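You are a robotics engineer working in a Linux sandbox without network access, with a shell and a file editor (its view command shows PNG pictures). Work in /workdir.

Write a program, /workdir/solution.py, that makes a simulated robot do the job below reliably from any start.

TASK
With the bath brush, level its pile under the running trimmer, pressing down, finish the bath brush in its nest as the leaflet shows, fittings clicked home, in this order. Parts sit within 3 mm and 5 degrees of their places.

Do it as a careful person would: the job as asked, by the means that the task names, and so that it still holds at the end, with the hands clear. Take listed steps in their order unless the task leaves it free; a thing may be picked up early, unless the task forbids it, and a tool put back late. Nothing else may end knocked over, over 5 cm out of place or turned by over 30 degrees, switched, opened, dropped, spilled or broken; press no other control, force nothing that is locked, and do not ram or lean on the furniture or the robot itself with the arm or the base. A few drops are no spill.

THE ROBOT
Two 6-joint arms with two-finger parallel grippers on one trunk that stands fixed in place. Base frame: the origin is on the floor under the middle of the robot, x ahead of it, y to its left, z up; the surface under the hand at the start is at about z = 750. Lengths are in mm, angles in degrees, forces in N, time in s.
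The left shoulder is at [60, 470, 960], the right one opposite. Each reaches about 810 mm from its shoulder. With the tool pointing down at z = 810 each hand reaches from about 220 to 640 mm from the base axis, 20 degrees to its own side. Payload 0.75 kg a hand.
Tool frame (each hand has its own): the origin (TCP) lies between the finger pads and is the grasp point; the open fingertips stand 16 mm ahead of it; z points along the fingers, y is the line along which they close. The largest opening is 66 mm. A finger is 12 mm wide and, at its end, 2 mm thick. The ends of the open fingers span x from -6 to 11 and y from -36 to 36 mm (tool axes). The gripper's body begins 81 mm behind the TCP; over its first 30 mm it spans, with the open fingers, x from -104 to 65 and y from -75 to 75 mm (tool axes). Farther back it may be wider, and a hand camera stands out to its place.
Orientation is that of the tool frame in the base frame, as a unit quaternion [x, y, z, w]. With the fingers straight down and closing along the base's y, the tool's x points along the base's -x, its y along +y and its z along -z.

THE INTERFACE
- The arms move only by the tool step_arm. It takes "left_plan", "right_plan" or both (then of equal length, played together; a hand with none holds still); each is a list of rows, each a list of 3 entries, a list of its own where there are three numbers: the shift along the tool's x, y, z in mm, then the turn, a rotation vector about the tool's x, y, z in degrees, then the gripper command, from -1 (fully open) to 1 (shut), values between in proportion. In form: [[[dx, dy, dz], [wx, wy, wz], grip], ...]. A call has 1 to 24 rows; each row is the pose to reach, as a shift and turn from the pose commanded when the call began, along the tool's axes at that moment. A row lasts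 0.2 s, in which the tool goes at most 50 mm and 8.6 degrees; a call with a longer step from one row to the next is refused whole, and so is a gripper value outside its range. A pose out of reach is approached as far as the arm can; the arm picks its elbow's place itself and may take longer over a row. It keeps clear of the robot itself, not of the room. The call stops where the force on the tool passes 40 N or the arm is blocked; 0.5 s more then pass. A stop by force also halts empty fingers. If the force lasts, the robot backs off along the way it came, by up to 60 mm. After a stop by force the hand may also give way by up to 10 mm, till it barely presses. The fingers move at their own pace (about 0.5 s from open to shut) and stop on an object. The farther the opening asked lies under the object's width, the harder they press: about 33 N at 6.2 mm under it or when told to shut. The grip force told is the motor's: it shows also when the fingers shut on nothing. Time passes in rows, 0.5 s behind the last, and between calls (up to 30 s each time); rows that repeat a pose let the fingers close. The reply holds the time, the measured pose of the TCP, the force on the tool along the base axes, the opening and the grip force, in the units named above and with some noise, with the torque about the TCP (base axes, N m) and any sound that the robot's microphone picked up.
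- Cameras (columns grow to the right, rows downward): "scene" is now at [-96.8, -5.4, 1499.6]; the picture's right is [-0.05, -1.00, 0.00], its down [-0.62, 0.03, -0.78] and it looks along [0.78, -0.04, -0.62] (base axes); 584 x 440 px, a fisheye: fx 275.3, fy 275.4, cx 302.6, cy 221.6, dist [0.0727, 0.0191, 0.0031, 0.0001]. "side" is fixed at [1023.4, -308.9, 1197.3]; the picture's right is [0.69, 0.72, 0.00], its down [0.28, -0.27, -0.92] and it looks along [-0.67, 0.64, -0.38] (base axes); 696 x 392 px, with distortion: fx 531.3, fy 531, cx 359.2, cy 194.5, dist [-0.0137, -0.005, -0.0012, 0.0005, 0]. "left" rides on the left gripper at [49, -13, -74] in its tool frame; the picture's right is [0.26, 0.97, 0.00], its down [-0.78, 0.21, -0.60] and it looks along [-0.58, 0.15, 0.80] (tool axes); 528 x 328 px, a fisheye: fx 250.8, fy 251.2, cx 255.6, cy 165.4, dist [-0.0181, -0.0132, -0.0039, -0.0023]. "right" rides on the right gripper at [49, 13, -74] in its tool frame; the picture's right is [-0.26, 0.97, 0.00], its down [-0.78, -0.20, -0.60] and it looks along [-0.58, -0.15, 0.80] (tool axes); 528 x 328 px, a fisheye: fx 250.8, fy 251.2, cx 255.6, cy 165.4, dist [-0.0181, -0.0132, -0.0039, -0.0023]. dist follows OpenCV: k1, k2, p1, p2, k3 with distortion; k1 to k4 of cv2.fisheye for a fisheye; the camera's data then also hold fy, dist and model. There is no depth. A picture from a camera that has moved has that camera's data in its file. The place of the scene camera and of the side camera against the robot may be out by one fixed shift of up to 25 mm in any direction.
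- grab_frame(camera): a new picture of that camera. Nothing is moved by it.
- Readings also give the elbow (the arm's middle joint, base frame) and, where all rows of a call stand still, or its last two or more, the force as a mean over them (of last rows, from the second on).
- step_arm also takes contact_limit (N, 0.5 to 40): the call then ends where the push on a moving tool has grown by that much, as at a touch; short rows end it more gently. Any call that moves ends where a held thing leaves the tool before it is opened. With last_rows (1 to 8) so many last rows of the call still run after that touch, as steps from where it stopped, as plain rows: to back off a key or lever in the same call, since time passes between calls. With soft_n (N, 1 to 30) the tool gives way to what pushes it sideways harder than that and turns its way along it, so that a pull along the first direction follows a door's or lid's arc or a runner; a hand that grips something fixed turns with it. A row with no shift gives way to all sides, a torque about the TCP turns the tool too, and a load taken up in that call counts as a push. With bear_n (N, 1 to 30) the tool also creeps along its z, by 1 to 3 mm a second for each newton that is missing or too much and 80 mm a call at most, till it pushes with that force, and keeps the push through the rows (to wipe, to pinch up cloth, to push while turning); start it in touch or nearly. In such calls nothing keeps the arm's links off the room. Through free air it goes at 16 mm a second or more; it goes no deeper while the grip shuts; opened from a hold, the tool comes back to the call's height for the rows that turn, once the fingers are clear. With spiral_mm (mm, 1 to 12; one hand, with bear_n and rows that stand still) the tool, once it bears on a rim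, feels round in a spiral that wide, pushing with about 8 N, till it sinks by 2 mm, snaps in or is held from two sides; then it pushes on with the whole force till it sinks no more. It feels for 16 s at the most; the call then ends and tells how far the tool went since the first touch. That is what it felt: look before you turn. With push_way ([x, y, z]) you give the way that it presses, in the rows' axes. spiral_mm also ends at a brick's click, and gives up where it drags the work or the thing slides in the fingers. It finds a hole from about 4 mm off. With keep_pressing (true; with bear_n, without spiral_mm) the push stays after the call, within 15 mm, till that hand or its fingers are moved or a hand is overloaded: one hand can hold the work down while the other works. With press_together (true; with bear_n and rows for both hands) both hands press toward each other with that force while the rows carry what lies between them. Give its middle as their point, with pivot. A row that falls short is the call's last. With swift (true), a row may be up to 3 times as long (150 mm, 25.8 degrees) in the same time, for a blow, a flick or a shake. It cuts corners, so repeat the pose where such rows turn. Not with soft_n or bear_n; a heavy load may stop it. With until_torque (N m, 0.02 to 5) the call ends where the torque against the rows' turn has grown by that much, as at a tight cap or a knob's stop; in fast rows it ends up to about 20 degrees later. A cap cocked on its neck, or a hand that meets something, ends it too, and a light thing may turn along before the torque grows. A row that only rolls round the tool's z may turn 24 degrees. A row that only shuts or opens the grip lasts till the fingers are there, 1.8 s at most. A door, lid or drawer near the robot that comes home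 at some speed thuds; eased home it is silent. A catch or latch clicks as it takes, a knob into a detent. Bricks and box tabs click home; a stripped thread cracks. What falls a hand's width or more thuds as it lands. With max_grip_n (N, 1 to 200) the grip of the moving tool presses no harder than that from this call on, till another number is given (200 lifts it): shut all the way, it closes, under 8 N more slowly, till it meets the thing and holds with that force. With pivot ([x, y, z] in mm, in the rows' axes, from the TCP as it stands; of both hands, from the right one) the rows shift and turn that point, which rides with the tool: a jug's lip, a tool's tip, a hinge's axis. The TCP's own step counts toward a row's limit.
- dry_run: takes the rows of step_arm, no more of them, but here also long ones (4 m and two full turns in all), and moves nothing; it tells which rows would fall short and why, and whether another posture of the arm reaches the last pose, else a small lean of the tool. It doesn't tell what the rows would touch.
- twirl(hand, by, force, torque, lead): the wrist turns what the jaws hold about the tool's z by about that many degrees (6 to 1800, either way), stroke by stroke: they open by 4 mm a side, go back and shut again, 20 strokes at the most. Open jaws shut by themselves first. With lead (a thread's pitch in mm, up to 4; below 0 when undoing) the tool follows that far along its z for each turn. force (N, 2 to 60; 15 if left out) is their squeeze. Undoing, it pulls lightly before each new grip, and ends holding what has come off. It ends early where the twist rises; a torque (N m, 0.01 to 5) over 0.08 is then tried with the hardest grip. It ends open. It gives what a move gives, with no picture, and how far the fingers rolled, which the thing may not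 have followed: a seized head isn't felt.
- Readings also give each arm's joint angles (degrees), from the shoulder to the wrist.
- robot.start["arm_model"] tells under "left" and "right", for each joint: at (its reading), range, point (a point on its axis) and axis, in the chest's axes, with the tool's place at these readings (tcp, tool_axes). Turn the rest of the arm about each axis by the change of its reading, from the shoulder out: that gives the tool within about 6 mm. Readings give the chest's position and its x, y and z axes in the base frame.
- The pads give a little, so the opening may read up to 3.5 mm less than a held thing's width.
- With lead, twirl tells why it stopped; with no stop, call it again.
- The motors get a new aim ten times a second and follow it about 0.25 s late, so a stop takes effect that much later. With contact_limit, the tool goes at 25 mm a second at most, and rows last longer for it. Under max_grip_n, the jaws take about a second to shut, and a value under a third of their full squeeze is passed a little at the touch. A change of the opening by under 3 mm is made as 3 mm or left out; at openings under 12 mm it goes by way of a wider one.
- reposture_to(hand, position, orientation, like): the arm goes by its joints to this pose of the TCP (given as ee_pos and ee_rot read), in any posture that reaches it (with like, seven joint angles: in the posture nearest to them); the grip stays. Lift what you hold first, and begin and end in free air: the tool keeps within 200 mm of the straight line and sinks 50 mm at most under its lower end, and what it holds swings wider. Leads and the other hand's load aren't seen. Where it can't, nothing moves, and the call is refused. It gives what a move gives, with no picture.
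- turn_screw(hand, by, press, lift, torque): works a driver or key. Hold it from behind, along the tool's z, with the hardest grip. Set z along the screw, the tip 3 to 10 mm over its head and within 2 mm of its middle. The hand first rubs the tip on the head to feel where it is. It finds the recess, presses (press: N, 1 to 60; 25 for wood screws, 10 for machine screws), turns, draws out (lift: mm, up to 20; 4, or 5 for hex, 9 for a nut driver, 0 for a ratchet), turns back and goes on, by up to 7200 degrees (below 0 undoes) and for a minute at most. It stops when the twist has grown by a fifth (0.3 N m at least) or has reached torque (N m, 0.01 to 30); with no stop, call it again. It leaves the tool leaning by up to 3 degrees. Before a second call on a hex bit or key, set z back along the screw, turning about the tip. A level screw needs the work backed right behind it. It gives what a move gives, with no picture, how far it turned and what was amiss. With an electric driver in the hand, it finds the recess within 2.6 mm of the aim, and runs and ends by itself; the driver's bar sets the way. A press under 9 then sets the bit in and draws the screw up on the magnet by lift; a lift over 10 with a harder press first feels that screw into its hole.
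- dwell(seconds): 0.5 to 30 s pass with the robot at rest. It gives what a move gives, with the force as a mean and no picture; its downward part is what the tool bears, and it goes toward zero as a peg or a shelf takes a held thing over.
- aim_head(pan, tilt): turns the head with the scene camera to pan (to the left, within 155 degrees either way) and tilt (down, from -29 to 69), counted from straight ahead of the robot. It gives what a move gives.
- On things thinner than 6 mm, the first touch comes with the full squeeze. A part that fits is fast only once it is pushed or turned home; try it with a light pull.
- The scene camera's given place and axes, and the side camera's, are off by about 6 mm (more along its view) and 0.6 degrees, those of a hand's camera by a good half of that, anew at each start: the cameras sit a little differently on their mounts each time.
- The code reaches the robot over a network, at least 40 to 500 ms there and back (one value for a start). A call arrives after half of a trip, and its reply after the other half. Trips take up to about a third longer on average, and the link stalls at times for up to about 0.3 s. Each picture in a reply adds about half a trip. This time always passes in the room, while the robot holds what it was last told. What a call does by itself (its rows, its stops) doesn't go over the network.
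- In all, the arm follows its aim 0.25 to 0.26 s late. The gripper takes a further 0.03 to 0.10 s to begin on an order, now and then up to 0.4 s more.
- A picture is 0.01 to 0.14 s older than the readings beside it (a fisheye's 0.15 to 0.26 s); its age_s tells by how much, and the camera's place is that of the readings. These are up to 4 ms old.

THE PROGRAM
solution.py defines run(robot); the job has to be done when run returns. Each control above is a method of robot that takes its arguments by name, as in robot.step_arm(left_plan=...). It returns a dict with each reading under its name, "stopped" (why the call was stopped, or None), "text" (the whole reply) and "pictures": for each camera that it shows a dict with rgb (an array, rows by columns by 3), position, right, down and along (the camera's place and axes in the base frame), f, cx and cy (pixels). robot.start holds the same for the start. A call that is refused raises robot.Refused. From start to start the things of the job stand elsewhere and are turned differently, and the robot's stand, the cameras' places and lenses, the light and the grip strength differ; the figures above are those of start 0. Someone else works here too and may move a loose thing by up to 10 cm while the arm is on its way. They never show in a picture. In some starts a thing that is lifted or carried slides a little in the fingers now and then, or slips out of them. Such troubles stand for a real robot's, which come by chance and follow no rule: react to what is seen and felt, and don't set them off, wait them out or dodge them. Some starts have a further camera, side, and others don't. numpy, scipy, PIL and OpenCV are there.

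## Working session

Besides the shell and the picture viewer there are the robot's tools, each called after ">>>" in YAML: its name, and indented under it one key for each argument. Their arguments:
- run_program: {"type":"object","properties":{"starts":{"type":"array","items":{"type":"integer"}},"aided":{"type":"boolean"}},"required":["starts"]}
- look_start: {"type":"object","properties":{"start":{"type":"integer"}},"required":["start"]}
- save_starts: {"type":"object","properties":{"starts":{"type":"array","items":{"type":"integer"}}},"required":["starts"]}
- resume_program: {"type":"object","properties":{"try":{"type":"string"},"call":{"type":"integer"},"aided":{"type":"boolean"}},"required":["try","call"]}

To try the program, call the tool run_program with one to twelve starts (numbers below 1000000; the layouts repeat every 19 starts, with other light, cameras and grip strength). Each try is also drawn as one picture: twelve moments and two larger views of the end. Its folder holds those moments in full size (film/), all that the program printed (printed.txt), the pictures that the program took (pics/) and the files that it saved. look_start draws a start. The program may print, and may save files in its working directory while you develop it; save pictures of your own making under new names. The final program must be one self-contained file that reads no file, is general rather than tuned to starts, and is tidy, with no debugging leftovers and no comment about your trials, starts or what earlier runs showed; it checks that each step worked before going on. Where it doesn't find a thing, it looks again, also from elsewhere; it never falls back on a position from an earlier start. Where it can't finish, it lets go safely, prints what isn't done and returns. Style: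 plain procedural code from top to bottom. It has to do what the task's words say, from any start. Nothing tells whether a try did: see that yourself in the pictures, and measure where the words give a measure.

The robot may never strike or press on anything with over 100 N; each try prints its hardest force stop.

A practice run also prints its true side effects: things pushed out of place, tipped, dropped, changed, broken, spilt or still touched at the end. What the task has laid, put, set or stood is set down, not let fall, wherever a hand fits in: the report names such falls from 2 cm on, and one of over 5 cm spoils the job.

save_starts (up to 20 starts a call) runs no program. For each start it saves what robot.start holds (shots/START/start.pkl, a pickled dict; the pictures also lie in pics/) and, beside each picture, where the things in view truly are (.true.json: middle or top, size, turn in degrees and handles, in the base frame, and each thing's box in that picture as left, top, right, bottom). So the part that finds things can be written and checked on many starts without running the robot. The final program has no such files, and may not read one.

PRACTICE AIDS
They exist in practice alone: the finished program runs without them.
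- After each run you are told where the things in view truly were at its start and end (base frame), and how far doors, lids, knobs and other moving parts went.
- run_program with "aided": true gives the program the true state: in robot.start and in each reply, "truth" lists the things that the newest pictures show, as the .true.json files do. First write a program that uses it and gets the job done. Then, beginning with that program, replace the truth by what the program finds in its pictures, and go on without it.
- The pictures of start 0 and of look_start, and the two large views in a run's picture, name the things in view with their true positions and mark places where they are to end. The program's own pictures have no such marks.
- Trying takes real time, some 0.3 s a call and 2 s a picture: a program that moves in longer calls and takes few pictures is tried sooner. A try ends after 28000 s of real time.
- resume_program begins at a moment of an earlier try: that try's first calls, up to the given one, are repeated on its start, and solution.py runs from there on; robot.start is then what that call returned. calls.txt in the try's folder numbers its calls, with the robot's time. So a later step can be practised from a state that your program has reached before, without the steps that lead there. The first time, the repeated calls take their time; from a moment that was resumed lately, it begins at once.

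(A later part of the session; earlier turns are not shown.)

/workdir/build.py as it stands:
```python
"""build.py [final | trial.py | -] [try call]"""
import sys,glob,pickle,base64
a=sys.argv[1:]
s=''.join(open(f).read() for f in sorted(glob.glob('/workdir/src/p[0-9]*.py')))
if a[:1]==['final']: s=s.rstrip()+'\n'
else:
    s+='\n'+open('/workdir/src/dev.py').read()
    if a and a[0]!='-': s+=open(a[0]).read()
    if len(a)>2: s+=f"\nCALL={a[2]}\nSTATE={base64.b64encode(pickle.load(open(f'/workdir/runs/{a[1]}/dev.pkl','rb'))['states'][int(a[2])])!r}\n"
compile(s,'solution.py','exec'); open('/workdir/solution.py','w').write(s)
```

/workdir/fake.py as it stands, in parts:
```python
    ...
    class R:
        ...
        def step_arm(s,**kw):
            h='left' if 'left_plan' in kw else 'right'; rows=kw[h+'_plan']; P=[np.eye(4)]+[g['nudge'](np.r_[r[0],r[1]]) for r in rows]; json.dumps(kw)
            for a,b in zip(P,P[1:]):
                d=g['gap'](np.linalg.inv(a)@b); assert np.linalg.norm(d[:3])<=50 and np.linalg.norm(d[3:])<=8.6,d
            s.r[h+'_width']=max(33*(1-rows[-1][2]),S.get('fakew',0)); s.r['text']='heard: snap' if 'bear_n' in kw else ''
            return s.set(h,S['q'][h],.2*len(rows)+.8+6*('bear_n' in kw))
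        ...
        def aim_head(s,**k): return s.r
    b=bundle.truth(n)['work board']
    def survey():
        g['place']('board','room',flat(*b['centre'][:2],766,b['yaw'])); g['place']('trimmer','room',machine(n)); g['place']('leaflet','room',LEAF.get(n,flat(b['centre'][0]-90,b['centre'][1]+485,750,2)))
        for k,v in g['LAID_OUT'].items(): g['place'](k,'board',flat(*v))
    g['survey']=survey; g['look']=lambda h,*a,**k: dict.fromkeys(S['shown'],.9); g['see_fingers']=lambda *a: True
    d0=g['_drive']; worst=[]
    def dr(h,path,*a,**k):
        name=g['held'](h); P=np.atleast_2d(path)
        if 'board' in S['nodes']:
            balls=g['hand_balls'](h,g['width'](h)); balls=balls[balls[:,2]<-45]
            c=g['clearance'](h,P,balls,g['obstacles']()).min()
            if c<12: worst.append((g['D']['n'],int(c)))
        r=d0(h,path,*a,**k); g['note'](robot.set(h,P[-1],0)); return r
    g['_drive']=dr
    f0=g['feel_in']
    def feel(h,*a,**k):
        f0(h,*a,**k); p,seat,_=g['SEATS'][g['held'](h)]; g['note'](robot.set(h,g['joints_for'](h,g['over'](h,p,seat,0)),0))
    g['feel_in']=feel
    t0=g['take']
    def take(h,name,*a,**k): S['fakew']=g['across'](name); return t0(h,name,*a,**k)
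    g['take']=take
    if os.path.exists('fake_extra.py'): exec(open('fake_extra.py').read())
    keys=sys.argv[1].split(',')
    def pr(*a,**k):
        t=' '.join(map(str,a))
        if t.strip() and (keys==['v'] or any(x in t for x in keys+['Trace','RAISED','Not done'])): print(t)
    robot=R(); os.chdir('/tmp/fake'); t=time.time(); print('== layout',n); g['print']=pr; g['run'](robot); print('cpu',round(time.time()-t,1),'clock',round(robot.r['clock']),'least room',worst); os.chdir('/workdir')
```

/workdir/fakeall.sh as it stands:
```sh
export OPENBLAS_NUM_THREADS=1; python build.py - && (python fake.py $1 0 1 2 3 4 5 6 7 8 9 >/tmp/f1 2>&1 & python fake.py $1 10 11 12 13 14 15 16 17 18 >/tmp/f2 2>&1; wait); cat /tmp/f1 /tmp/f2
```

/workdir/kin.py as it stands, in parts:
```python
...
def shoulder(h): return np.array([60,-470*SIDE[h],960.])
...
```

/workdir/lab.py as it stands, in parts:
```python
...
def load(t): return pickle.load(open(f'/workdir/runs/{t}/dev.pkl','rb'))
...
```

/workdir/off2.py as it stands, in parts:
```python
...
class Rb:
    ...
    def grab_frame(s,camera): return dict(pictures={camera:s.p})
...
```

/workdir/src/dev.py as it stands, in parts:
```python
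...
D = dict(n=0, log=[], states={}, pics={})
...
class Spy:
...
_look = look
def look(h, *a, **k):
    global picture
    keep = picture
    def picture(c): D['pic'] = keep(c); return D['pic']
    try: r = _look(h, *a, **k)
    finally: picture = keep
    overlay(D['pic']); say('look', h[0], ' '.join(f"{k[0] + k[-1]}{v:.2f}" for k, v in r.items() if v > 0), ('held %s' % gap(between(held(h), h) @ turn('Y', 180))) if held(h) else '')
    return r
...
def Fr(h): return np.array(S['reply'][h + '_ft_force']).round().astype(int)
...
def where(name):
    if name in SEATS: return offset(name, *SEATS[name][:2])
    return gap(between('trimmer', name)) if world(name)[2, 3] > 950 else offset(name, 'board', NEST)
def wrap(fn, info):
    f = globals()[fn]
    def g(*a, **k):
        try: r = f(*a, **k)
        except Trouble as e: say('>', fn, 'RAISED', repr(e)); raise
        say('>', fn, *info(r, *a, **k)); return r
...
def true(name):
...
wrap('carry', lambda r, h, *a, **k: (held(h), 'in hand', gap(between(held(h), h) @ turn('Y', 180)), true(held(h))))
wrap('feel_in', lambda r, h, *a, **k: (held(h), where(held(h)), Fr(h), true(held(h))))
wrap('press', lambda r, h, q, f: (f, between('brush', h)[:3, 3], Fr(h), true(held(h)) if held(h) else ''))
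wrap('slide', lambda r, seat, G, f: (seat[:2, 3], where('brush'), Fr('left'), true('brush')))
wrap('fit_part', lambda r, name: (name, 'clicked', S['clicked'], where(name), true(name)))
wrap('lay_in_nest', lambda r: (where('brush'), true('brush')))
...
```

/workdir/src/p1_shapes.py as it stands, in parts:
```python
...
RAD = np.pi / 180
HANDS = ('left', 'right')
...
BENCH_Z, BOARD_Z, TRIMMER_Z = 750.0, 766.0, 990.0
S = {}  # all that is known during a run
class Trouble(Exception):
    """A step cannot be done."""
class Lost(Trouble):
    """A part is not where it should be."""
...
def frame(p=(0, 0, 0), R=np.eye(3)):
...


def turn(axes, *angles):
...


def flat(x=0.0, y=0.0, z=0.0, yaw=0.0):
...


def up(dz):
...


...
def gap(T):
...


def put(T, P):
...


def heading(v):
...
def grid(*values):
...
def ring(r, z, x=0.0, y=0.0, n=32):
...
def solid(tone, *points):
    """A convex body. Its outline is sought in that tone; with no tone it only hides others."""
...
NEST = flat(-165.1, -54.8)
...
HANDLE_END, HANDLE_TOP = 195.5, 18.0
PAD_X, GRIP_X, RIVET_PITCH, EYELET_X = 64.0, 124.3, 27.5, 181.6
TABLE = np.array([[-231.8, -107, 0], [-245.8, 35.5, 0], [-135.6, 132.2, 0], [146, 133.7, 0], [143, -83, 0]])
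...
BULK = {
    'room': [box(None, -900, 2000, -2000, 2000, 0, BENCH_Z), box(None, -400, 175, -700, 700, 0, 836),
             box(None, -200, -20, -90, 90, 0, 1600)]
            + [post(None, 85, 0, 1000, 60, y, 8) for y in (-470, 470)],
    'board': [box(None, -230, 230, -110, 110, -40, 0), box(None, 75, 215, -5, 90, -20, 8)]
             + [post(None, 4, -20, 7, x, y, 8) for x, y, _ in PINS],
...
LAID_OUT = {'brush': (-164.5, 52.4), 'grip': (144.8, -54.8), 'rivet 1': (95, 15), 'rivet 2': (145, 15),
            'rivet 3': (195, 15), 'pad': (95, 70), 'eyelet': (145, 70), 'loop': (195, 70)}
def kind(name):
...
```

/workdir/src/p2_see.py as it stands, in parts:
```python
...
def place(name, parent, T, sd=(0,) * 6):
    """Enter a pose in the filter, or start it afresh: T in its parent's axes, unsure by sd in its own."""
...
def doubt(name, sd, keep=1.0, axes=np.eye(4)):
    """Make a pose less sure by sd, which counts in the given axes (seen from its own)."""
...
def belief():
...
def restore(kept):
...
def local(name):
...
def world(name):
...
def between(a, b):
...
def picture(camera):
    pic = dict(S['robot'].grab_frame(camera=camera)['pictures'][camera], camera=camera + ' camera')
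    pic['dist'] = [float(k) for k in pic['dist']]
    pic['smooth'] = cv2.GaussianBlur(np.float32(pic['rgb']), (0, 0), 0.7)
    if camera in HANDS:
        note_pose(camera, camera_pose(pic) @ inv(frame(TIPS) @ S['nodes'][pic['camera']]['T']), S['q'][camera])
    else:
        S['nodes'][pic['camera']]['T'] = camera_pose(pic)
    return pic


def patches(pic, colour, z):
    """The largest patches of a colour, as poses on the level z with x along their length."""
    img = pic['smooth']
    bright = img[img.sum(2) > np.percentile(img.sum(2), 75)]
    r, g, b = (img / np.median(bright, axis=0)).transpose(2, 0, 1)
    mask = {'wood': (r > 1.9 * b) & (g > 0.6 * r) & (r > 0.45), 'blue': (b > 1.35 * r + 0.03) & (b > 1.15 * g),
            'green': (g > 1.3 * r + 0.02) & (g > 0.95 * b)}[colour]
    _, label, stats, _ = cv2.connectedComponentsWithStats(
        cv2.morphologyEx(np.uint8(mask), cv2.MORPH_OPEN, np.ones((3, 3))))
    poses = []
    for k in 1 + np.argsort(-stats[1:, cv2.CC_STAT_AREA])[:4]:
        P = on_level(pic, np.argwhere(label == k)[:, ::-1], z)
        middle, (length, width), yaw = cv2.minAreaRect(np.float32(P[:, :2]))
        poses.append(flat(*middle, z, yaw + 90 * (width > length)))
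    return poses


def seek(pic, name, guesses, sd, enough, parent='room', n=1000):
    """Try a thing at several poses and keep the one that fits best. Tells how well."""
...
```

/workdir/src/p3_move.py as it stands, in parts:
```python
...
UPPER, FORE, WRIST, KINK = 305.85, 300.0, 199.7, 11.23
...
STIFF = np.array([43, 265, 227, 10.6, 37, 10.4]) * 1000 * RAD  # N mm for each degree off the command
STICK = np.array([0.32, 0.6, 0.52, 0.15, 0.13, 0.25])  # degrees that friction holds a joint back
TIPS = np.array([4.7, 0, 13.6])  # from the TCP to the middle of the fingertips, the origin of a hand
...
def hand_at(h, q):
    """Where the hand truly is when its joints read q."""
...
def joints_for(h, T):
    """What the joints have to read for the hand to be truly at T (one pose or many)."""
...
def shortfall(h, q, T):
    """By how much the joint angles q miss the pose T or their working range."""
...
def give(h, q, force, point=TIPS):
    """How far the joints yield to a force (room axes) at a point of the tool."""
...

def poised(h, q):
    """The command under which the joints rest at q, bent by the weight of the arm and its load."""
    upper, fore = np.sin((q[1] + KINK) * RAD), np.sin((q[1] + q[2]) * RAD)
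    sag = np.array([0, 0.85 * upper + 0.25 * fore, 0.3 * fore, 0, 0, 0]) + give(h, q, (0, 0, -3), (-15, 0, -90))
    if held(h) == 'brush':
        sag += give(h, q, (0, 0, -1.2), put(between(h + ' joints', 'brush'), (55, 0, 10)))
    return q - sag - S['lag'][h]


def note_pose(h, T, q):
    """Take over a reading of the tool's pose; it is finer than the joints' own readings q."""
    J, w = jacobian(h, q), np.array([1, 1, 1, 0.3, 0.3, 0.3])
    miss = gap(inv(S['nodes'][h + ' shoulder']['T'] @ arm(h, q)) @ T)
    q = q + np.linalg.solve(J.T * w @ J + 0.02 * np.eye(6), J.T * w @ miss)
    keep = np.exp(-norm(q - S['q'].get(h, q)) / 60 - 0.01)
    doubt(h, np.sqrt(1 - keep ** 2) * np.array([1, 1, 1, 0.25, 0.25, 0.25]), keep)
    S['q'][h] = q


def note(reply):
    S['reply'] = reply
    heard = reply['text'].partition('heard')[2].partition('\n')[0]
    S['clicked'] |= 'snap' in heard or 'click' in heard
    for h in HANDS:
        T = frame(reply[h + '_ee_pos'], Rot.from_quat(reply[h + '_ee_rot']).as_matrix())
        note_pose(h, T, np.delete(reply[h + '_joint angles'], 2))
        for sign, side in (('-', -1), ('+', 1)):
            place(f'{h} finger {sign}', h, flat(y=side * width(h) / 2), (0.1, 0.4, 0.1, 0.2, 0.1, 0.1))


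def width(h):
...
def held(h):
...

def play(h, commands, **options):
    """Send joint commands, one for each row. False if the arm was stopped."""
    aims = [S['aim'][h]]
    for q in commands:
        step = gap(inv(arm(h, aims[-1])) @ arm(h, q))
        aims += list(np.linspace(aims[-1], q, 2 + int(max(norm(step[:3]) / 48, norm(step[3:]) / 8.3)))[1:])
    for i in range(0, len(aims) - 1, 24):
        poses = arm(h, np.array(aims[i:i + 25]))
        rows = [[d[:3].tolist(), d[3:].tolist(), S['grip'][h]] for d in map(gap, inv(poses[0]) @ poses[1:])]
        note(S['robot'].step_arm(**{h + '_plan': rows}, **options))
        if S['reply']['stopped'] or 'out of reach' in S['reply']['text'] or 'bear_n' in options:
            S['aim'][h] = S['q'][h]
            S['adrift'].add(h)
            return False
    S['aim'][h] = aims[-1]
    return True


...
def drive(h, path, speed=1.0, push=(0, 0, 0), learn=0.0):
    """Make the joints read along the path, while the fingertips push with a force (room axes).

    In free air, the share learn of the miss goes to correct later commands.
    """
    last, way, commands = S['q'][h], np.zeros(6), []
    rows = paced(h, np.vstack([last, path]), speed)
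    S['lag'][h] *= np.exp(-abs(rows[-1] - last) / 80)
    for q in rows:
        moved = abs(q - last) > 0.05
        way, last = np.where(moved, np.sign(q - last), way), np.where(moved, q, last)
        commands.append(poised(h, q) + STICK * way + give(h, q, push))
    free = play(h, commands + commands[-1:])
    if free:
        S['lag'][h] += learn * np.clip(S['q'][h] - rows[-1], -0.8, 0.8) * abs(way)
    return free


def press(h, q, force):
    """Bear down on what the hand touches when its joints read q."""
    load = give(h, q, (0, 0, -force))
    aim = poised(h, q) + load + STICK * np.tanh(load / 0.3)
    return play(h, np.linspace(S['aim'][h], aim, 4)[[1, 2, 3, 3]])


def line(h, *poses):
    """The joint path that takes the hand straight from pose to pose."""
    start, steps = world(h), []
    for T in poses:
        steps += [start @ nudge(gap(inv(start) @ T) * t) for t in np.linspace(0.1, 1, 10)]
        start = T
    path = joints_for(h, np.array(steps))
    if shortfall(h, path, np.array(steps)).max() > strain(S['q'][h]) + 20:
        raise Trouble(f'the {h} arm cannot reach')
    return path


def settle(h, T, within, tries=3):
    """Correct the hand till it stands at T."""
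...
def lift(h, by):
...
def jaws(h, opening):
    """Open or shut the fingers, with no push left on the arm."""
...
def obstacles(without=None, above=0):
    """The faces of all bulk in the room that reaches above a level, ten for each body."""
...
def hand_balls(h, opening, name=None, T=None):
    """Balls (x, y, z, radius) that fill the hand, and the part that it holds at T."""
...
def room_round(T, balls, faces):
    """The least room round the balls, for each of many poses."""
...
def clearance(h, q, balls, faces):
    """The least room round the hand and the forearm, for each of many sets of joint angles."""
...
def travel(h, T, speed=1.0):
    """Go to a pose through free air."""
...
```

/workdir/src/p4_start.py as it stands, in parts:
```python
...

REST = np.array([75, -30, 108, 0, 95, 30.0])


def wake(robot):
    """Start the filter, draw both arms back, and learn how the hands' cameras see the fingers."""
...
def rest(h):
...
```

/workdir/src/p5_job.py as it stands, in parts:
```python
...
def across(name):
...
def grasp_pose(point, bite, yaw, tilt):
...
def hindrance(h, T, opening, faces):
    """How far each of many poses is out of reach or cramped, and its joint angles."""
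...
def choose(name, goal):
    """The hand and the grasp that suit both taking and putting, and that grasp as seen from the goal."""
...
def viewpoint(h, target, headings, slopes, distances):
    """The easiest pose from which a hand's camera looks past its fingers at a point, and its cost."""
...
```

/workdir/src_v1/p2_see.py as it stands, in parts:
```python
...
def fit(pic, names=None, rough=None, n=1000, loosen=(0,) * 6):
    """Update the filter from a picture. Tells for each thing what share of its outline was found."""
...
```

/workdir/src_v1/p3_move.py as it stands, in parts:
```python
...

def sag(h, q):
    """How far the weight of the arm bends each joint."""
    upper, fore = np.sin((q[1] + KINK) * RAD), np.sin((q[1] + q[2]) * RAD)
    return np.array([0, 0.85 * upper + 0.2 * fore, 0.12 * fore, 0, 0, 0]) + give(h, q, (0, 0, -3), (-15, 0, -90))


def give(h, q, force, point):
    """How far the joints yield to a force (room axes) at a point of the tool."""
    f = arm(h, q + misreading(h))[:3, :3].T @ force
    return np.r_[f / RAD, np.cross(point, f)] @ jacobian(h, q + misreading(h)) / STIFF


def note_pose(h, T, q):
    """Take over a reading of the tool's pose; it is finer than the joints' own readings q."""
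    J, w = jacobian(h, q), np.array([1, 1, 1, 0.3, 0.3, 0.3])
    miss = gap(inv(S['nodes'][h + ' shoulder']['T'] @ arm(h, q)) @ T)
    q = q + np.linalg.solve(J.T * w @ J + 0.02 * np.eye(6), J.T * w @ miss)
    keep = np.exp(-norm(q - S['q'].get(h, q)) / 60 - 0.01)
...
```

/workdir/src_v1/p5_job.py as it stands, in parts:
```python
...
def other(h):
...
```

```bash
cd /workdir && cat > ed.py <<'E'
def sub(f,a,b,n=1):
    f=f if '.' in f else __import__('glob').glob(f'/workdir/src/{f}*.py')[0]
    s=open(f).read(); assert s.count(a)>=1,(f,a); open(f,'w').write(s.replace(a,b) if n==0 else s.replace(a,b,n))
def span(f,a,b,new):
    """replace from a up to (not including) b"""
    f=f if '.' in f else __import__('glob').glob(f'/workdir/src/{f}*.py')[0]
    s=open(f).read(); i=s.index(a); j=s.index(b,i+1) if b else len(s); open(f,'w').write(s[:i]+new+s[j:])
E
python - <<'E'
from ed import *
sub('p2',"""    mask = {'wood': (r > 1.9 * b) & (g > 0.6 * r) & (r > 0.45), 'blue': (b > 1.35 * r + 0.03) & (b > 1.15 * g),
            'green': (g > 1.3 * r + 0.02) & (g > 0.95 * b)}[colour]
""","""    mask = {'blue': (b > 1.35 * r + 0.03) & (b > 1.15 * g), 'green': (g > 1.3 * r + 0.02) & (g > 0.95 * b)}[colour]
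""")
sub('p2',"""        poses.append(flat(*middle, z, yaw + 90 * (width > length)))
""","""        if norm(middle) < 1300:
            poses.append(flat(*middle, z, yaw + 90 * (width > length)))
""")
sub('p2',"The largest patches of a colour, as","The largest near patches of a colour, as")
sub('p2',"""    pic = dict(S['robot'].grab_frame(camera=camera)['pictures'][camera], camera=camera + ' camera')
""","""    reply = S['robot'].grab_frame(camera=camera)
    listen(reply)
    pic = dict(reply['pictures'][camera], camera=camera + ' camera')
""")
sub('p3',"""def note(reply):
    S['reply'] = reply
    heard = reply['text'].partition('heard')[2].partition('\\n')[0]
    S['clicked'] |= 'snap' in heard or 'click' in heard
""","""def listen(reply):
    heard = reply['text'].partition('heard')[2].partition('\\n')[0]
    S['clicked'] |= 'snap' in heard or 'click' in heard


def note(reply):
    S['reply'] = reply
    listen(reply)
""")
span('p3','def poised','def note_pose','''def sag(h, q):
    """How far the joints yield to the weight of the arm and its load."""
    upper, fore = np.sin((q[1] + KINK) * RAD), np.sin((q[1] + q[2]) * RAD)
    own = np.array([0, 0.85 * upper + 0.25 * fore, 0.3 * fore, 0, 0, 0]) + give(h, q, (0, 0, -3), (-15, 0, -90))
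    if held(h) == 'brush':
        return own + give(h, q, (0, 0, -1.2), put(between(h + ' joints', 'brush'), (55, 0, 10)))
    return own


def command(h, q, way=0, force=(0, 0, 0)):
    """The command under which the joints, moving that way, come to read q and the fingertips push with a force."""
    bent = sag(h, q)
    friction = np.maximum(STICK, bent * (0, 0.72, 0, 0, 0, 0))
    return q - bent - S['lag'][h] + friction * way + give(h, q, force)


''')
sub('p3',"STICK = np.array([0.32, 0.6,","STICK = np.array([0.32, 0.5,")
sub('p3',"poised(h, q) + STICK * way + give(h, q, push)","command(h, q, way, push)")
span('p3','def press','def line','''def press(h, q, forces):
    """Bear on what the hand touches when its joints read q, with one force after the other."""
    return play(h, [command(h, q, np.tanh(give(h, q, force) / 0.3), force) for force in forces])


''')
sub('p3','poised(','command(',0)
sub('p3',"def play(h, commands, **options):","def play(h, commands):")
sub('p3',"rows}, **options))","rows}))")
sub('p3'," or 'bear_n' in options","")
span('p4','def survey','',"""def survey():
    \"\"\"Find the board, the trimmer and the leaflet with the head's camera.\"\"\"
    place('board', 'room', np.eye(4))
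    for name in ('brush', 'grip'):
        place(name, 'board', flat(*LAID_OUT[name]), (1, 1, 0.1, 0.1, 0.1, 1))
    for pan, tilt in HEAD_VIEWS:
        note(S['robot'].aim_head(pan=pan, tilt=tilt))
        before, pic = belief(), picture('scene')
        boards = [T @ inv(local('brush')) for T in brushes(pic, BOARD_Z)]
        if seek(pic, 'board', boards * 2, (15, 15, 0, 0, 0, 3), 0.72) > 0.5:
            trimmers = [flat(*T[:2, 3] - (0, y), TRIMMER_Z)
                        for T in patches(pic, 'green', TRIMMER_Z + 60) for y in (270, 190)]
            if seek(pic, 'trimmer', trimmers, (45, 45, 1, 0.1, 0.1, 4), 0.5, n=2000) > 0.42:
                break
        restore(before)
    else:
        raise Trouble('the board or the trimmer is not to be seen')
    x, y = world('board')[:2, 3]
    beside = flat(x - 95, y + 500, BENCH_Z)
    if seek(pic, 'leaflet', [beside] * 2, (25, 30, 0, 0, 0, 5), 0.5) < 0.25:
        place('leaflet', 'room', beside @ flat(y=-20))
    for name in LAID_OUT.keys() - S['shown']:
        place(name, 'board', flat(*LAID_OUT[name]), (1, 1, 0.1, 0.1, 0.1, 1))
    fit(pic, [name for name in S['shown'] if 'finger' not in name])
    for h in HANDS:
        look(h, 'board')


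""")
sub('p4',"REST = np.array([75, -30, 108, 0, 95, 30.0])\n","REST = np.array([75, -30, 108, 0, 95, 30.0])\nHEAD_VIEWS = ((12, 44), (0, 52), (28, 40), (-20, 44))\n")
sub('p4',"def survey","""def brushes(pic, level):
    \"\"\"The poses on a level that would make the blue patches of a picture the brush's handle.\"\"\"
    return [T @ turn('Z', yaw) @ flat(-95, 0, -12) for T in patches(pic, 'blue', level + 12) for yaw in (0, 180)]


def survey""")
sub('p4',"for name in LAID_OUT.keys() - S['shown']:","for name in list(LAID_OUT)[2:]:")
span('p5','def look(','','''def look(h, *rough):
    return fit(picture(h), rough=rough)


def spot(h, name, *rough):
    """Make sure that a part is where it is believed to be."""
    if look(h, *rough)[name] < 0.2:
        raise Lost(f'the {name} is not where it was')


def watch(h, *rough, shaken=1.0):
    """Make sure that the hand still holds its part, and see how it lies in the fingers."""
    name = held(h)
    if not -3.8 < width(h) - across(name) < 2:
        raise Lost(f'the {name} is not in the fingers')
    swing = min(45 / across(name), 4)
    doubt(name, shaken * np.array([0.8, 0.2, 0.8, swing / 2, swing, 0.5]), axes=inv(local(name)) @ up(-3))
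    before = belief()
    if look(h, *rough, *[name] * (shaken >= 1))[name] < 0.3 and shaken < 5:
        restore(before)
        watch(h, *rough, shaken=5)


def take(h, name, G, as_held=None, above=45):
    """Grasp a part at G. One that looks the same when turned counts as grasped at as_held."""
    rest(HANDS[h == 'left'])
    S['grip'][h] = 1 - (across(name) + 22) / 33
    travel(h, up(above) @ world(name) @ G)
    spot(h, name, S['nodes'][name]['parent'])
    drive(h, line(h, up(4) @ world(name) @ G), 0.5, learn=0.4)
    spot(h, name)
    settle(h, world(name) @ G, 2 if name == 'brush' else 1.3)
    T = between(h, name) @ G
    jaws(h, 0)
    place(name, h, flat(y=-T[1, 3]) @ T @ inv(G if as_held is None else as_held), (0.3, 0.3, 0.3, 0.5, 0.5, 1))
    watch(h, shaken=0.5)


def over(h, parent, seat, by):
    """The pose of the hand that brings its part so far over a seat."""
    return up(by) @ world(parent) @ seat @ inv(local(held(h)))


def offset(name, parent, seat):
    return gap(inv(seat) @ between(parent, name))


def carry(h, parent, seat, by):
    lift(h, 22)
    watch(h)
    travel(h, over(h, parent, seat, by), 0.6)
    watch(h, 'trimmer' if parent == 'trimmer' else 'board')


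def aim(h, parent, seat, heights, within):
    """Lower the held part by eye to these heights over its seat, and correct it at the last."""
    for by in heights + heights[-1:] * 5:
        drive(h, line(h, over(h, parent, seat, by)), 0.3, learn=0.3)
        watch(h, shaken=0.35)
        miss = offset(held(h), parent, up(heights[-1]) @ seat)
        if norm(miss * (1, 1, 0.4, 0.2, 0.2, 0.3)) < within:
            break


def let_go(h, parent, level=None):
    """Open the fingers and lift them off. A part on a level face lies flat on it."""
    name = held(h)
    T = between(parent, name)
    if level is None:
        place(name, parent, T, (1, 1, 1, 1.5, 1.5, 1.5))
    else:
        place(name, parent, flat(*T[:2, 3], level, heading(T[:, 0])), (1.5, 1.5, 0.2, 0.2, 0.2, 1))
    jaws(h, across(name) + 16)
    lift(h, 25)
    spot(h, name, name)


def set_down(h, parent, seat, G, force):
    """Lay the brush down with the hand tilted as at G, even where it has drooped in the fingers."""
    drive(h, line(h, world(parent) @ seat @ frame(between('brush', h)[:3, 3], G[:3, :3])), 0.1, (0, 0, -force))
    watch(h, shaken=3)
    let_go(h, parent, 0)


# ---------------------------------------------------------------- levelling the pile

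# The track of the brush's head on the trimmer's table, where the drum lies along x = 0. It brushes
# the offcuts aside, so that none gets under the drum, and bends round the guide post behind it.
TRACK = np.array([(-113, 50), (-107, 40), (-108, -2), (-60, -12), (-25, -12), (5, -4), (22, 10), (37, 24)], float)
TABLE_SIDES = solid(None, TABLE + (0, 0, 500), TABLE - (0, 0, 500))['planes']


def outward(parent, x, y, skew=0):
    """Poses of the brush on the board or the trimmer's table, with its handle to the left shoulder."""
    back = between(parent, 'left shoulder')[:, 3]
    return flat(x, y, 0, heading((back[0] - x, back[1] - y)) + skew)


def backing(T):
    """How far poses (trimmer's axes) lie inside the edge of its table."""
    return -(T[..., 3] @ TABLE_SIDES.T).max(-1)


def lacking(*amounts):
    return (np.maximum(amounts, 0) ** 2).sum(0)


def turning_place(G):
    """A free place on the board where the left hand can hold the brush from behind, at G."""
    x, y, skew = grid(np.arange(-180, 181, 10.0), np.arange(-72, 73, 9.0), range(-30, 31, 10))
    seats = outward('board', x, y, skew)
    body = np.array([[0, 0, 4, 42]] + [[along, 0, 4, 18] for along in range(50, 190, 15)])
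    room = room_round(world('board') @ seats, body, obstacles('brush', BOARD_Z + 4))
    overhang = (abs(seats @ (90, 0, 0, 1))[:, :2] - (229, 109)).max(1)
    cost = lacking(22 - room, overhang + 10) + abs(y) / 20
    for above in (0, 45):
        cramped, q = hindrance('left', up(above) @ world('board') @ seats @ G, 56, obstacles('brush'))
        cost += cramped + lacking(q[:, 2] - 135, 70 - q[:, 2]) / 20 + abs(q[:, 3]) / 10
    return seats[cost.argmin()]


def carrying_grasp():
    """The grasp nearest to the brush's middle with which it can be laid on the trimmer's table."""
    seat = world('trimmer') @ outward('trimmer', *TRACK[0])
    grasps = grasp_pose((np.linspace(112, 136, 9), 0, 6.5), 0, 180, np.linspace(30, 54, 9))
    easy = joints_for('left', up(20) @ seat @ grasps)[:, 2] > 45
    return grasps[easy.argmax() if easy.any() else -1]


def plan_stroke():
    """The grasp at the handle's end and the track of the brush with which the arm reaches far enough.

    The hand has to pass the trimmer's column, and its camera, which hangs low, the table.
    """
    swing = np.array([0, 8, 16])
    y = TRACK[:, 1] + swing[:, None] * np.maximum(TRACK[:, 0] / TRACK[-1, 0], 0) ** 1.5
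    tracks = outward('trimmer', TRACK[:, 0], y)
    balls, options = hand_balls('left', across('brush')), []
    low, tall = obstacles('brush', TRIMMER_Z - 80), obstacles('brush', TRIMMER_Z + 12)
    for along, tilt in zip(*grid((171, 177, 183, 189), range(56, 89, 4))):
        G = grasp_pose((along, 0, 12), 0, 180, tilt)
        T = world('trimmer') @ tracks.reshape(-1, 4, 4) @ G
        q = joints_for('left', T)
        hand = hand_at('left', q)
        cost = 20 * shortfall('left', q, T) + lacking(
            (16 - room_round(hand, balls, tall)) / 2, (10 - clearance('left', q, balls[:1], tall)) / 2,
            (14 - room_round(hand, balls[-1:], low)) / 1.5, 4 - room_round(hand, balls, low), (55 - q[:, 2]) / 3)
        cost = cost.reshape(y.shape).sum(1) + swing
        options.append((cost.min() + (along - 171) ** 2 / 12 + tilt / 2, G, tracks[cost.argmin()]))
    return min(options, key=lambda option: option[0])[1:]


def slide(track, G, force):
    """Slide the brush over the trimmer's table, bearing down as hard as will not tip it over the edge."""
    for a, b in zip(track @ G, track[1:] @ G):
        down = min(force, 70 / max(5 - min(backing(a), backing(b)), 1))
        way = (world('trimmer') @ (b - a))[:2, 3]
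        path = np.linspace(S['q']['left'], joints_for('left', world('trimmer') @ b), 3)
        if not drive('left', path, 0.15, np.r_[0.15 * (down + 1.5) * way / (norm(way) + 1), -down]):
            raise Trouble('the brush is held up on the trimmer')


def to_trimmer():
    C = carrying_grasp()
    seat = turning_place(C)
    h, G, _ = choose('brush', world('board') @ seat)
    take(h, 'brush', G)
    carry(h, 'board', seat, 14)
    set_down(h, 'board', seat, G, 2)
    take('left', 'brush', C)
    carry('left', 'trimmer', outward('trimmer', *TRACK[0]) @ flat(165), 20)
    seat = outward('trimmer', *TRACK[0])
    for back, by in ((135, 4), (70, 3), (0, 2)):
        aim('left', 'trimmer', seat @ flat(back), [by], 3)
    set_down('left', 'trimmer', seat, C, 0.5)


def level_pile():
    to_trimmer()
    G, track = plan_stroke()
    take('left', 'brush', G, above=25)
    S['grip']['right'] = -1.0
    travel('right', viewpoint('right', put(world('trimmer'), (-70, 0, 20)), range(50, 91, 10), (8, 14), range(260, 461, 40))[1])
    look('right', 'trimmer', 'left')
    slide(track[:4], G, 0.5)
    look('right', 'left')
    watch('left')
    slide(track[[3, *range(3, len(track)), -1]], G, 8)
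    watch('left', shaken=3)
    look('right', 'left')
    slide(track[:2:-1], G, 8)
    slide(track[3:1:-1], G, 0.5)
    look('right', 'left')
    watch('left')
    slide(track[2::-1], G, 0.5)
    look('right', 'left')
    watch('left')
    let_go('left', 'trimmer', 0)


def from_trimmer():
    C = carrying_grasp()
    take('left', 'brush', C, above=25)
    seat = turning_place(C)
    carry('left', 'board', seat, 25)
    aim('left', 'board', seat, [14], 4)
    set_down('left', 'board', seat, C, 2)


def lay_in_nest():
    h, G, _ = choose('brush', world('board') @ NEST)
    take(h, 'brush', G)
    carry(h, 'board', NEST, 18)
    aim(h, 'board', NEST, [11, 9], 1.0)
    set_down(h, 'board', NEST, inv(local('brush')), 2)


# ---------------------------------------------------------------- finishing the brush

# For each fitting: what takes it, where its foot is when it is home, and how deep that is.
SEATS = {**{f'rivet {k + 2}': ('grip', flat(k * RIVET_PITCH, 0, -11.8), 22.8) for k in (-1, 0, 1)},
         'pad': ('brush', flat(PAD_X, 0, 6.3), 11.7), 'eyelet': ('brush', flat(EYELET_X, 0, 0.7), 17.3),
         'loop': ('brush', flat(EYELET_X, 0, 9.1), 14), 'grip': ('brush', flat(GRIP_X, 0, HANDLE_TOP), 2.5)}


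def sink(h):
    """Lower the held part step by step while it follows. Tells how far it has gone in."""
    parent, seat, depth = SEATS[held(h)]
    for by in sorted({max(depth - step, 2) for step in (3, 7, 13, 18, 25)}, reverse=True):
        drive(h, line(h, over(h, parent, seat, by)), 0.1)
        high = offset(held(h), parent, seat)[2]
        if high > by + 2.5:
            break
    return depth - high


def wiggle(h, sideways, down):
    press(h, S['q'][h], np.vstack([ring(sideways / 2, -down, n=8), ring(sideways, -down, n=8), ring(0, -down, n=2)]))


def click_home(h):
    q = S['q'][h]
    for low, high in ((4, 12), (12, 20), (20, 26), (26, 32)):
        if S['clicked'] or not press(h, q, [(0, 0, -force) for force in ((low + high) / 2, high, high)]):
            break


def push_home(h, name):
    """Press a fitting that stands in its hole with the shut fingers."""
    jaws(h, 0)
    top = world(name) @ up(BULK[kind(name)][0]['v'][:, 2].max())
    T = frame(top[:3, 3], world(h)[:3, :3])
    settle(h, up(5) @ T, 1.2)
    drive(h, line(h, T), 0.1, (0, 0, -3))
    click_home(h)
    lift(h, 25)


def lay_grip():
    parent, seat, depth = SEATS['grip']
    h, G, as_held = choose('grip', world(parent) @ seat)
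    take(h, 'grip', G, as_held)
    carry(h, parent, seat, 16)
    aim(h, parent, seat, [8, 4.5], 0.7)
    S['clicked'] = False
    drive(h, line(h, over(h, parent, seat, 0)), 0.1, (0, 0, -3))
    watch(h)
    click_home(h)
    watch(h)
    let_go(h, parent)


def fit_part(name):
    parent, seat, depth = SEATS[name]
    h, G, as_held = choose(name, world(parent) @ seat)
    take(h, name, G, as_held)
    S['clicked'] = False
    for loose in ('brush', 'grip'):
        doubt(loose, (0.7, 0.7, 0.1, 0.1, 0.1, 0.4))
    carry(h, parent, seat, depth + 14)
    for _ in range(8):
        aim(h, parent, seat, [depth + 5, depth + 2], 0.7)
        if sink(h) > 4:
            break
        watch(h, shaken=0.7)
        lift(h, 8)
    else:
        raise Trouble(f'the {name} does not go in')
    for _ in range(3):
        if offset(name, parent, seat)[2] < 5:
            break
        wiggle(h, 1.5, 3)
        drive(h, line(h, over(h, parent, seat, max(2, offset(name, parent, seat)[2] - 7))), 0.1)
    if name == 'loop':
        click_home(h)
    watch(h)
    let_go(h, parent)
    if not S['clicked']:
        push_home(h, name)


def finish_brush():
    lay_in_nest()
    lay_grip()
    for name in list(LAID_OUT)[2:]:
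        fit_part(name)
    for h in HANDS:
        rest(h)


def run(robot):
    wake(robot)
    survey()
    level_pile()
    from_trimmer()
    finish_brush()
''')
span('dev',"wrap('feel_in'","wrap('fit_part'","""wrap('sink', lambda r, h: (held(h), 'in by', round(r, 1), where(held(h)), Fr(h), true(held(h))))
wrap('press', lambda r, h, q, f: (f[-1], between('brush', h)[:3, 3], Fr(h), true(held(h)) if held(h) else ''))
wrap('slide', lambda r, track, G, f: (track[-1][:2, 3], where('brush'), Fr('left'), true('brush')))
wrap('lay_grip', lambda r: (where('grip'), true('grip')))
wrap('let_go', lambda r, h, *a: (D['last'], where(D['last']), true(D['last'])))
_let_go = let_go
def let_go(h, *a): D['last'] = held(h); return _let_go(h, *a)
""")
span('fake.py',"    f0=g['feel_in']","    t0=g['take']","")
sub('fake.py',"'heard: snap' if 'bear_n' in kw else ''","'heard: snap' if len(rows)==3 and rows[0]!=rows[1]==rows[2] and sys._getframe(3).f_code.co_name=='press' else ''")
E
cat > xa.py <<'E'
def trial(robot):
    wake(robot); survey(); finish_brush()
E
cat > xt.py <<'E'
def trial(robot):
    wake(robot); survey(); level_pile(); from_trimmer(); lay_in_nest()
E
bash fakeall.sh plan_stroke,turning_place | cut -c1-200 | grep -v "^\[[0-9][0-9].*turning" | head -90
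```

```text
== layout 0
[0 0s] > turning_place [ -10.    45.  -117.6] 124.0 [ 47.  20. 144.  31. -27. -13.]
[25 58s] > plan_stroke 183.0 76 [ 50.  40.  -2. -12. -12.  -4.  10.  24.] 164.0
cpu 6.8 clock 415 least room [(18, 11), (35, 5), (36, 5), (37, 5), (38, 5), (39, 5), (40, 5), (41, 5), (42, 5), (43, 5)]
== layout 1
[0 0s] > turning_place [  10.    72.  -171.6] 112.0 [ 34.  26. 119.  54.  26. -95.]
[26 62s] > plan_stroke 189.0 80 [ 50.  40.  -2. -12. -12.  -4.  10.  24.] 156.0
cpu 7.1 clock 421 least room [(27, 10), (28, 8), (32, 6), (33, 7), (37, 8), (38, 5), (39, 3), (40, 3), (41, 3), (42, 5), (43, 8), (46, 7), (47, 4), (49, 8)]
== layout 2
[0 0s] > turning_place [  20.   63. -140.] 124.0 [ 51.  26. 128.  -0. -16.   0.]
[25 58s] > plan_stroke 189.0 80 [ 50.   40.   -2.  -12.  -12.   -3.2  17.3  40. ] 155.0
cpu 6.5 clock 403 least room [(25, 7), (26, 1), (27, 0), (30, 0), (31, 1), (32, 8), (33, 10), (34, 10), (35, 8), (36, 3), (37, 3), (38, 3), (39, 3), (40, 3), (41, 8), (42, 10), (43, 8), (44, 1), (45, 
== layout 3
[0 0s] > turning_place [  20.    63.  -140.3] 121.0 [ 49.  22. 133.  -0. -15.  -0.]
[25 58s] > plan_stroke 189.0 80 [ 50.  40.  -2. -12. -12.  -4.  10.  24.] 157.0
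cpu 6.8 clock 408 least room [(25, 4), (26, 4), (27, 3), (31, 0), (32, 2), (33, 4), (34, 9), (35, 9), (36, 5), (37, 2), (38, 1), (39, 1), (40, 1), (41, 2), (42, 5), (43, 9), (44, 4), (45, 2), (46, 0),
== layout 4
[0 0s] > turning_place [  20.    63.  -140.5] 121.0 [ 46.  21. 136.   0. -16.  -0.]
[26 60s] > plan_stroke 189.0 80 [ 50.  40.  -2. -12. -12.  -4.  10.  24.] 157.0
cpu 6.6 clock 411 least room [(26, 5), (27, 3), (28, 3), (32, 3), (33, 0), (34, 2), (37, 5), (38, 2), (39, 1), (40, 1), (41, 1), (42, 2), (43, 5), (45, 2), (46, 0), (47, 3), (49, 3), (52, 5)]
== layout 5
[0 0s] > turning_place [  20.    72.  -134.2] 136.0 [ 61.  38. 111.  34. -26. -21.]
[27 68s] > plan_stroke 189.0 84 [ 50.   40.   -2.  -12.  -12.   -3.2  17.3  40. ] 153.0
cpu 6.4 clock 408 least room [(16, 8), (17, 6), (19, 6), (20, 0), (21, 2), (22, 4), (26, 10), (27, 1), (28, -8), (29, -10), (32, -10), (33, -3), (34, 8), (35, 11), (36, 0), (37, -11), (38, -11), (39, 
== layout 6
[0 0s] > turning_place [  20.    54.  -128.3] 130.0 [ 57.  27. 132.  31. -29. -14.]
[25 58s] > plan_stroke 189.0 80 [ 50.   40.   -2.  -12.  -12.   -3.6  13.7  32. ] 158.0
cpu 6.6 clock 414 least room [(19, 0), (20, 5), (24, 10), (25, -3), (26, -4), (27, -5), (30, -5), (31, 0), (32, 6), (33, 10), (34, 3), (35, 0), (36, 2), (37, -2), (38, 0), (39, -2), (40, 2), (41, 0), 
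== layout 7
[0 0s] > turning_place [ -20.    36.  -116.6] 136.0 [ 69.  31. 131.  52. -42. -18.]
[27 62s] > plan_stroke 189.0 80 [ 50.   40.   -2.  -12.  -12.   -3.2  17.3  40. ] 156.0
cpu 6.5 clock 405 least room [(15, 11), (16, 11), (18, 11), (19, 7), (21, 6), (22, 10), (26, 10), (27, 1), (28, 1), (29, 1), (33, 1), (34, 7), (37, 11), (38, 3), (39, 0), (40, -7), (41, -7), (42, -7),
== layout 8
[0 0s] > turning_place [  20.    54.  -143.8] 121.0 [ 52.  24. 129.  -0. -12.   0.]
[26 60s] > plan_stroke 183.0 80 [ 50.  40.  -2. -12. -12.  -4.  10.  24.] 157.0
cpu 6.8 clock 431 least room [(26, 4), (27, 4), (28, 2), (32, 0), (33, 0), (34, 0), (35, 8), (36, 8), (37, 1), (38, 1), (39, 1), (40, 1), (41, 1), (42, 1), (43, 1), (44, 8), (45, 0), (46, 0), (47, 0),
== layout 9
[0 0s] > turning_place [  20.    72.  -135.9] 112.0 [ 47.  16. 139.   0.  -5.  -0.]
[25 56s] > plan_stroke 189.0 84 [ 50.   40.   -2.  -12.  -12.   -3.2  17.3  40. ] 160.0
cpu 6.5 clock 402 least room [(36, 2), (37, 2), (38, 2), (39, 5), (40, 2), (41, 2), (42, 2)]
== layout 10
[0 0s] > turning_place [   0.    45.  -121.3] 136.0 [ 69.  33. 126.  54. -39. -22.]
[27 62s] > plan_stroke 189.0 80 [ 50.   40.   -2.  -12.  -12.   -3.2  17.3  40. ] 156.0
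cpu 6.3 clock 404 least room [(19, 6), (21, 0), (22, 2), (26, 10), (27, 0), (28, -7), (29, -7), (32, -7), (33, -1), (34, 9), (36, 4), (37, -2), (38, 1), (39, -6), (40, -6), (41, -6), (42, 1), (43, -2)
== layout 11
[0 0s] > turning_place [ -10.    36.  -120.7] 127.0 [ 54.  23. 140.  30. -29. -12.]
[25 58s] > plan_stroke 189.0 76 [ 50.  40.  -2. -12. -12.  -4.  10.  24.] 161.0
cpu 6.8 clock 421 least room [(18, 10), (19, 10), (25, 10), (26, 8), (27, 7), (31, 1), (32, 1), (35, 11), (36, 5), (37, 5), (38, 5), (39, 5), (40, 5), (41, 5), (42, 5), (43, 11), (45, 1), (46, 1), (48
== layout 12
[0 0s] > turning_place [  20.    54.  -142.5] 121.0 [ 53.  25. 127.  -0. -11.   0.]
[25 58s] > plan_stroke 183.0 72 [ 50.  40.  -2. -12. -12.  -4.  10.  24.] 157.0
cpu 6.4 clock 398 least room [(18, 8), (19, 4), (25, 1), (26, 0), (27, 0), (31, 0), (32, -2), (33, 1), (34, 9), (35, 8), (36, 8), (37, 2), (38, -5), (39, -5), (40, -5), (41, 2), (42, 8), (43, 8), (44,
== layout 13
[0 0s] > turning_place [  20.    72.  -136.2] 112.0 [ 47.  16. 139.   0.  -5.  -0.]
[25 56s] > plan_stroke 189.0 84 [ 50.   40.   -2.  -12.  -12.   -3.2  17.3  40. ] 160.0
cpu 6.6 clock 401 least room [(36, 2), (37, 2), (38, 2), (39, 5), (40, 2), (41, 2), (42, 2)]
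== layout 14
[0 0s] > turning_place [   0.    27.  -148.2] 124.0 [ 56.  28. 124.  -0. -13.   0.]
[25 59s] > plan_stroke 171.0 80 [ 50.   40.   -2.  -12.  -12.   -3.2  17.3  40. ] 155.0
cpu 6.2 clock 393 least room [(18, 7), (19, 3), (20, 1), (25, -5), (26, -5), (27, -5), (30, -5), (31, -3), (32, 4), (33, 8), (34, 1), (35, -2), (36, -2), (37, -2), (38, -1), (39, -2), (40, -2), (41, -
== layout 15
[0 0s] > turning_place [-180.    45.    -7.9] 112.0 [ 54.  31. 108.  48.  28. -86.]
[26 56s] > plan_stroke 189.0 84 [ 50.   40.   -2.  -12.  -12.   -3.2  17.3  40. ] 160.0
cpu 5.8 clock 380 least room [(1, 10), (26, 8), (27, 8), (28, 8), (31, 8), (36, 2), (37, 2), (38, 2), (39, 5), (40, 2), (41, 2), (42, 2), (46, 7), (48, 7), (50, 7)]
== layout 16
[0 0s] > turning_place [  20.    72.  -136.3] 121.0 [ 48.  23. 132.  -0. -14.   0.]
[25 57s] > plan_stroke 189.0 84 [ 50.   40.   -2.  -12.  -12.   -3.6  13.7  32. ] 157.0
cpu 6.4 clock 408 least room [(25, 8), (26, 8), (27, 9), (31, 9), (36, 6), (37, 4), (38, 4), (39, 5), (40, 4), (41, 4), (42, 6), (46, 9), (48, 8), (51, 8)]
== layout 17
[0 0s] > turning_place [-180.    54.   -11.9] 130.0 [ 56.  52.  75.  64.  36. -95.]
[26 59s] > plan_stroke 189.0 84 [ 50.   40.   -2.  -12.  -12.   -3.2  17.3  40. ] 152.0
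cpu 6.3 clock 418 least room [(14, 9), (15, 6), (25, 10), (26, 6), (27, -4), (28, -4), (31, -4), (32, 1), (33, 3), (34, 6), (35, 4), (36, 5), (37, 2), (38, 2), (39, 4), (40, 2), (41, 2), (42, 5), (43,
== layout 18
[0 0s] > turning_place [   0.    63.  -117.7] 127.0 [ 49.  22. 144.  29. -32. -10.]
[25 57s] > plan_stroke 189.0 80 [ 50.  40.  -2. -12. -12.  -4.  10.  24.] 161.0
cpu 6.5 clock 412 least room [(36, 1), (37, 1), (38, 1), (39, 1), (40, 1), (41, 1), (42, 1)]
```

```bash
cd /workdir && python build.py xa.py
```

```text
(no output)
```

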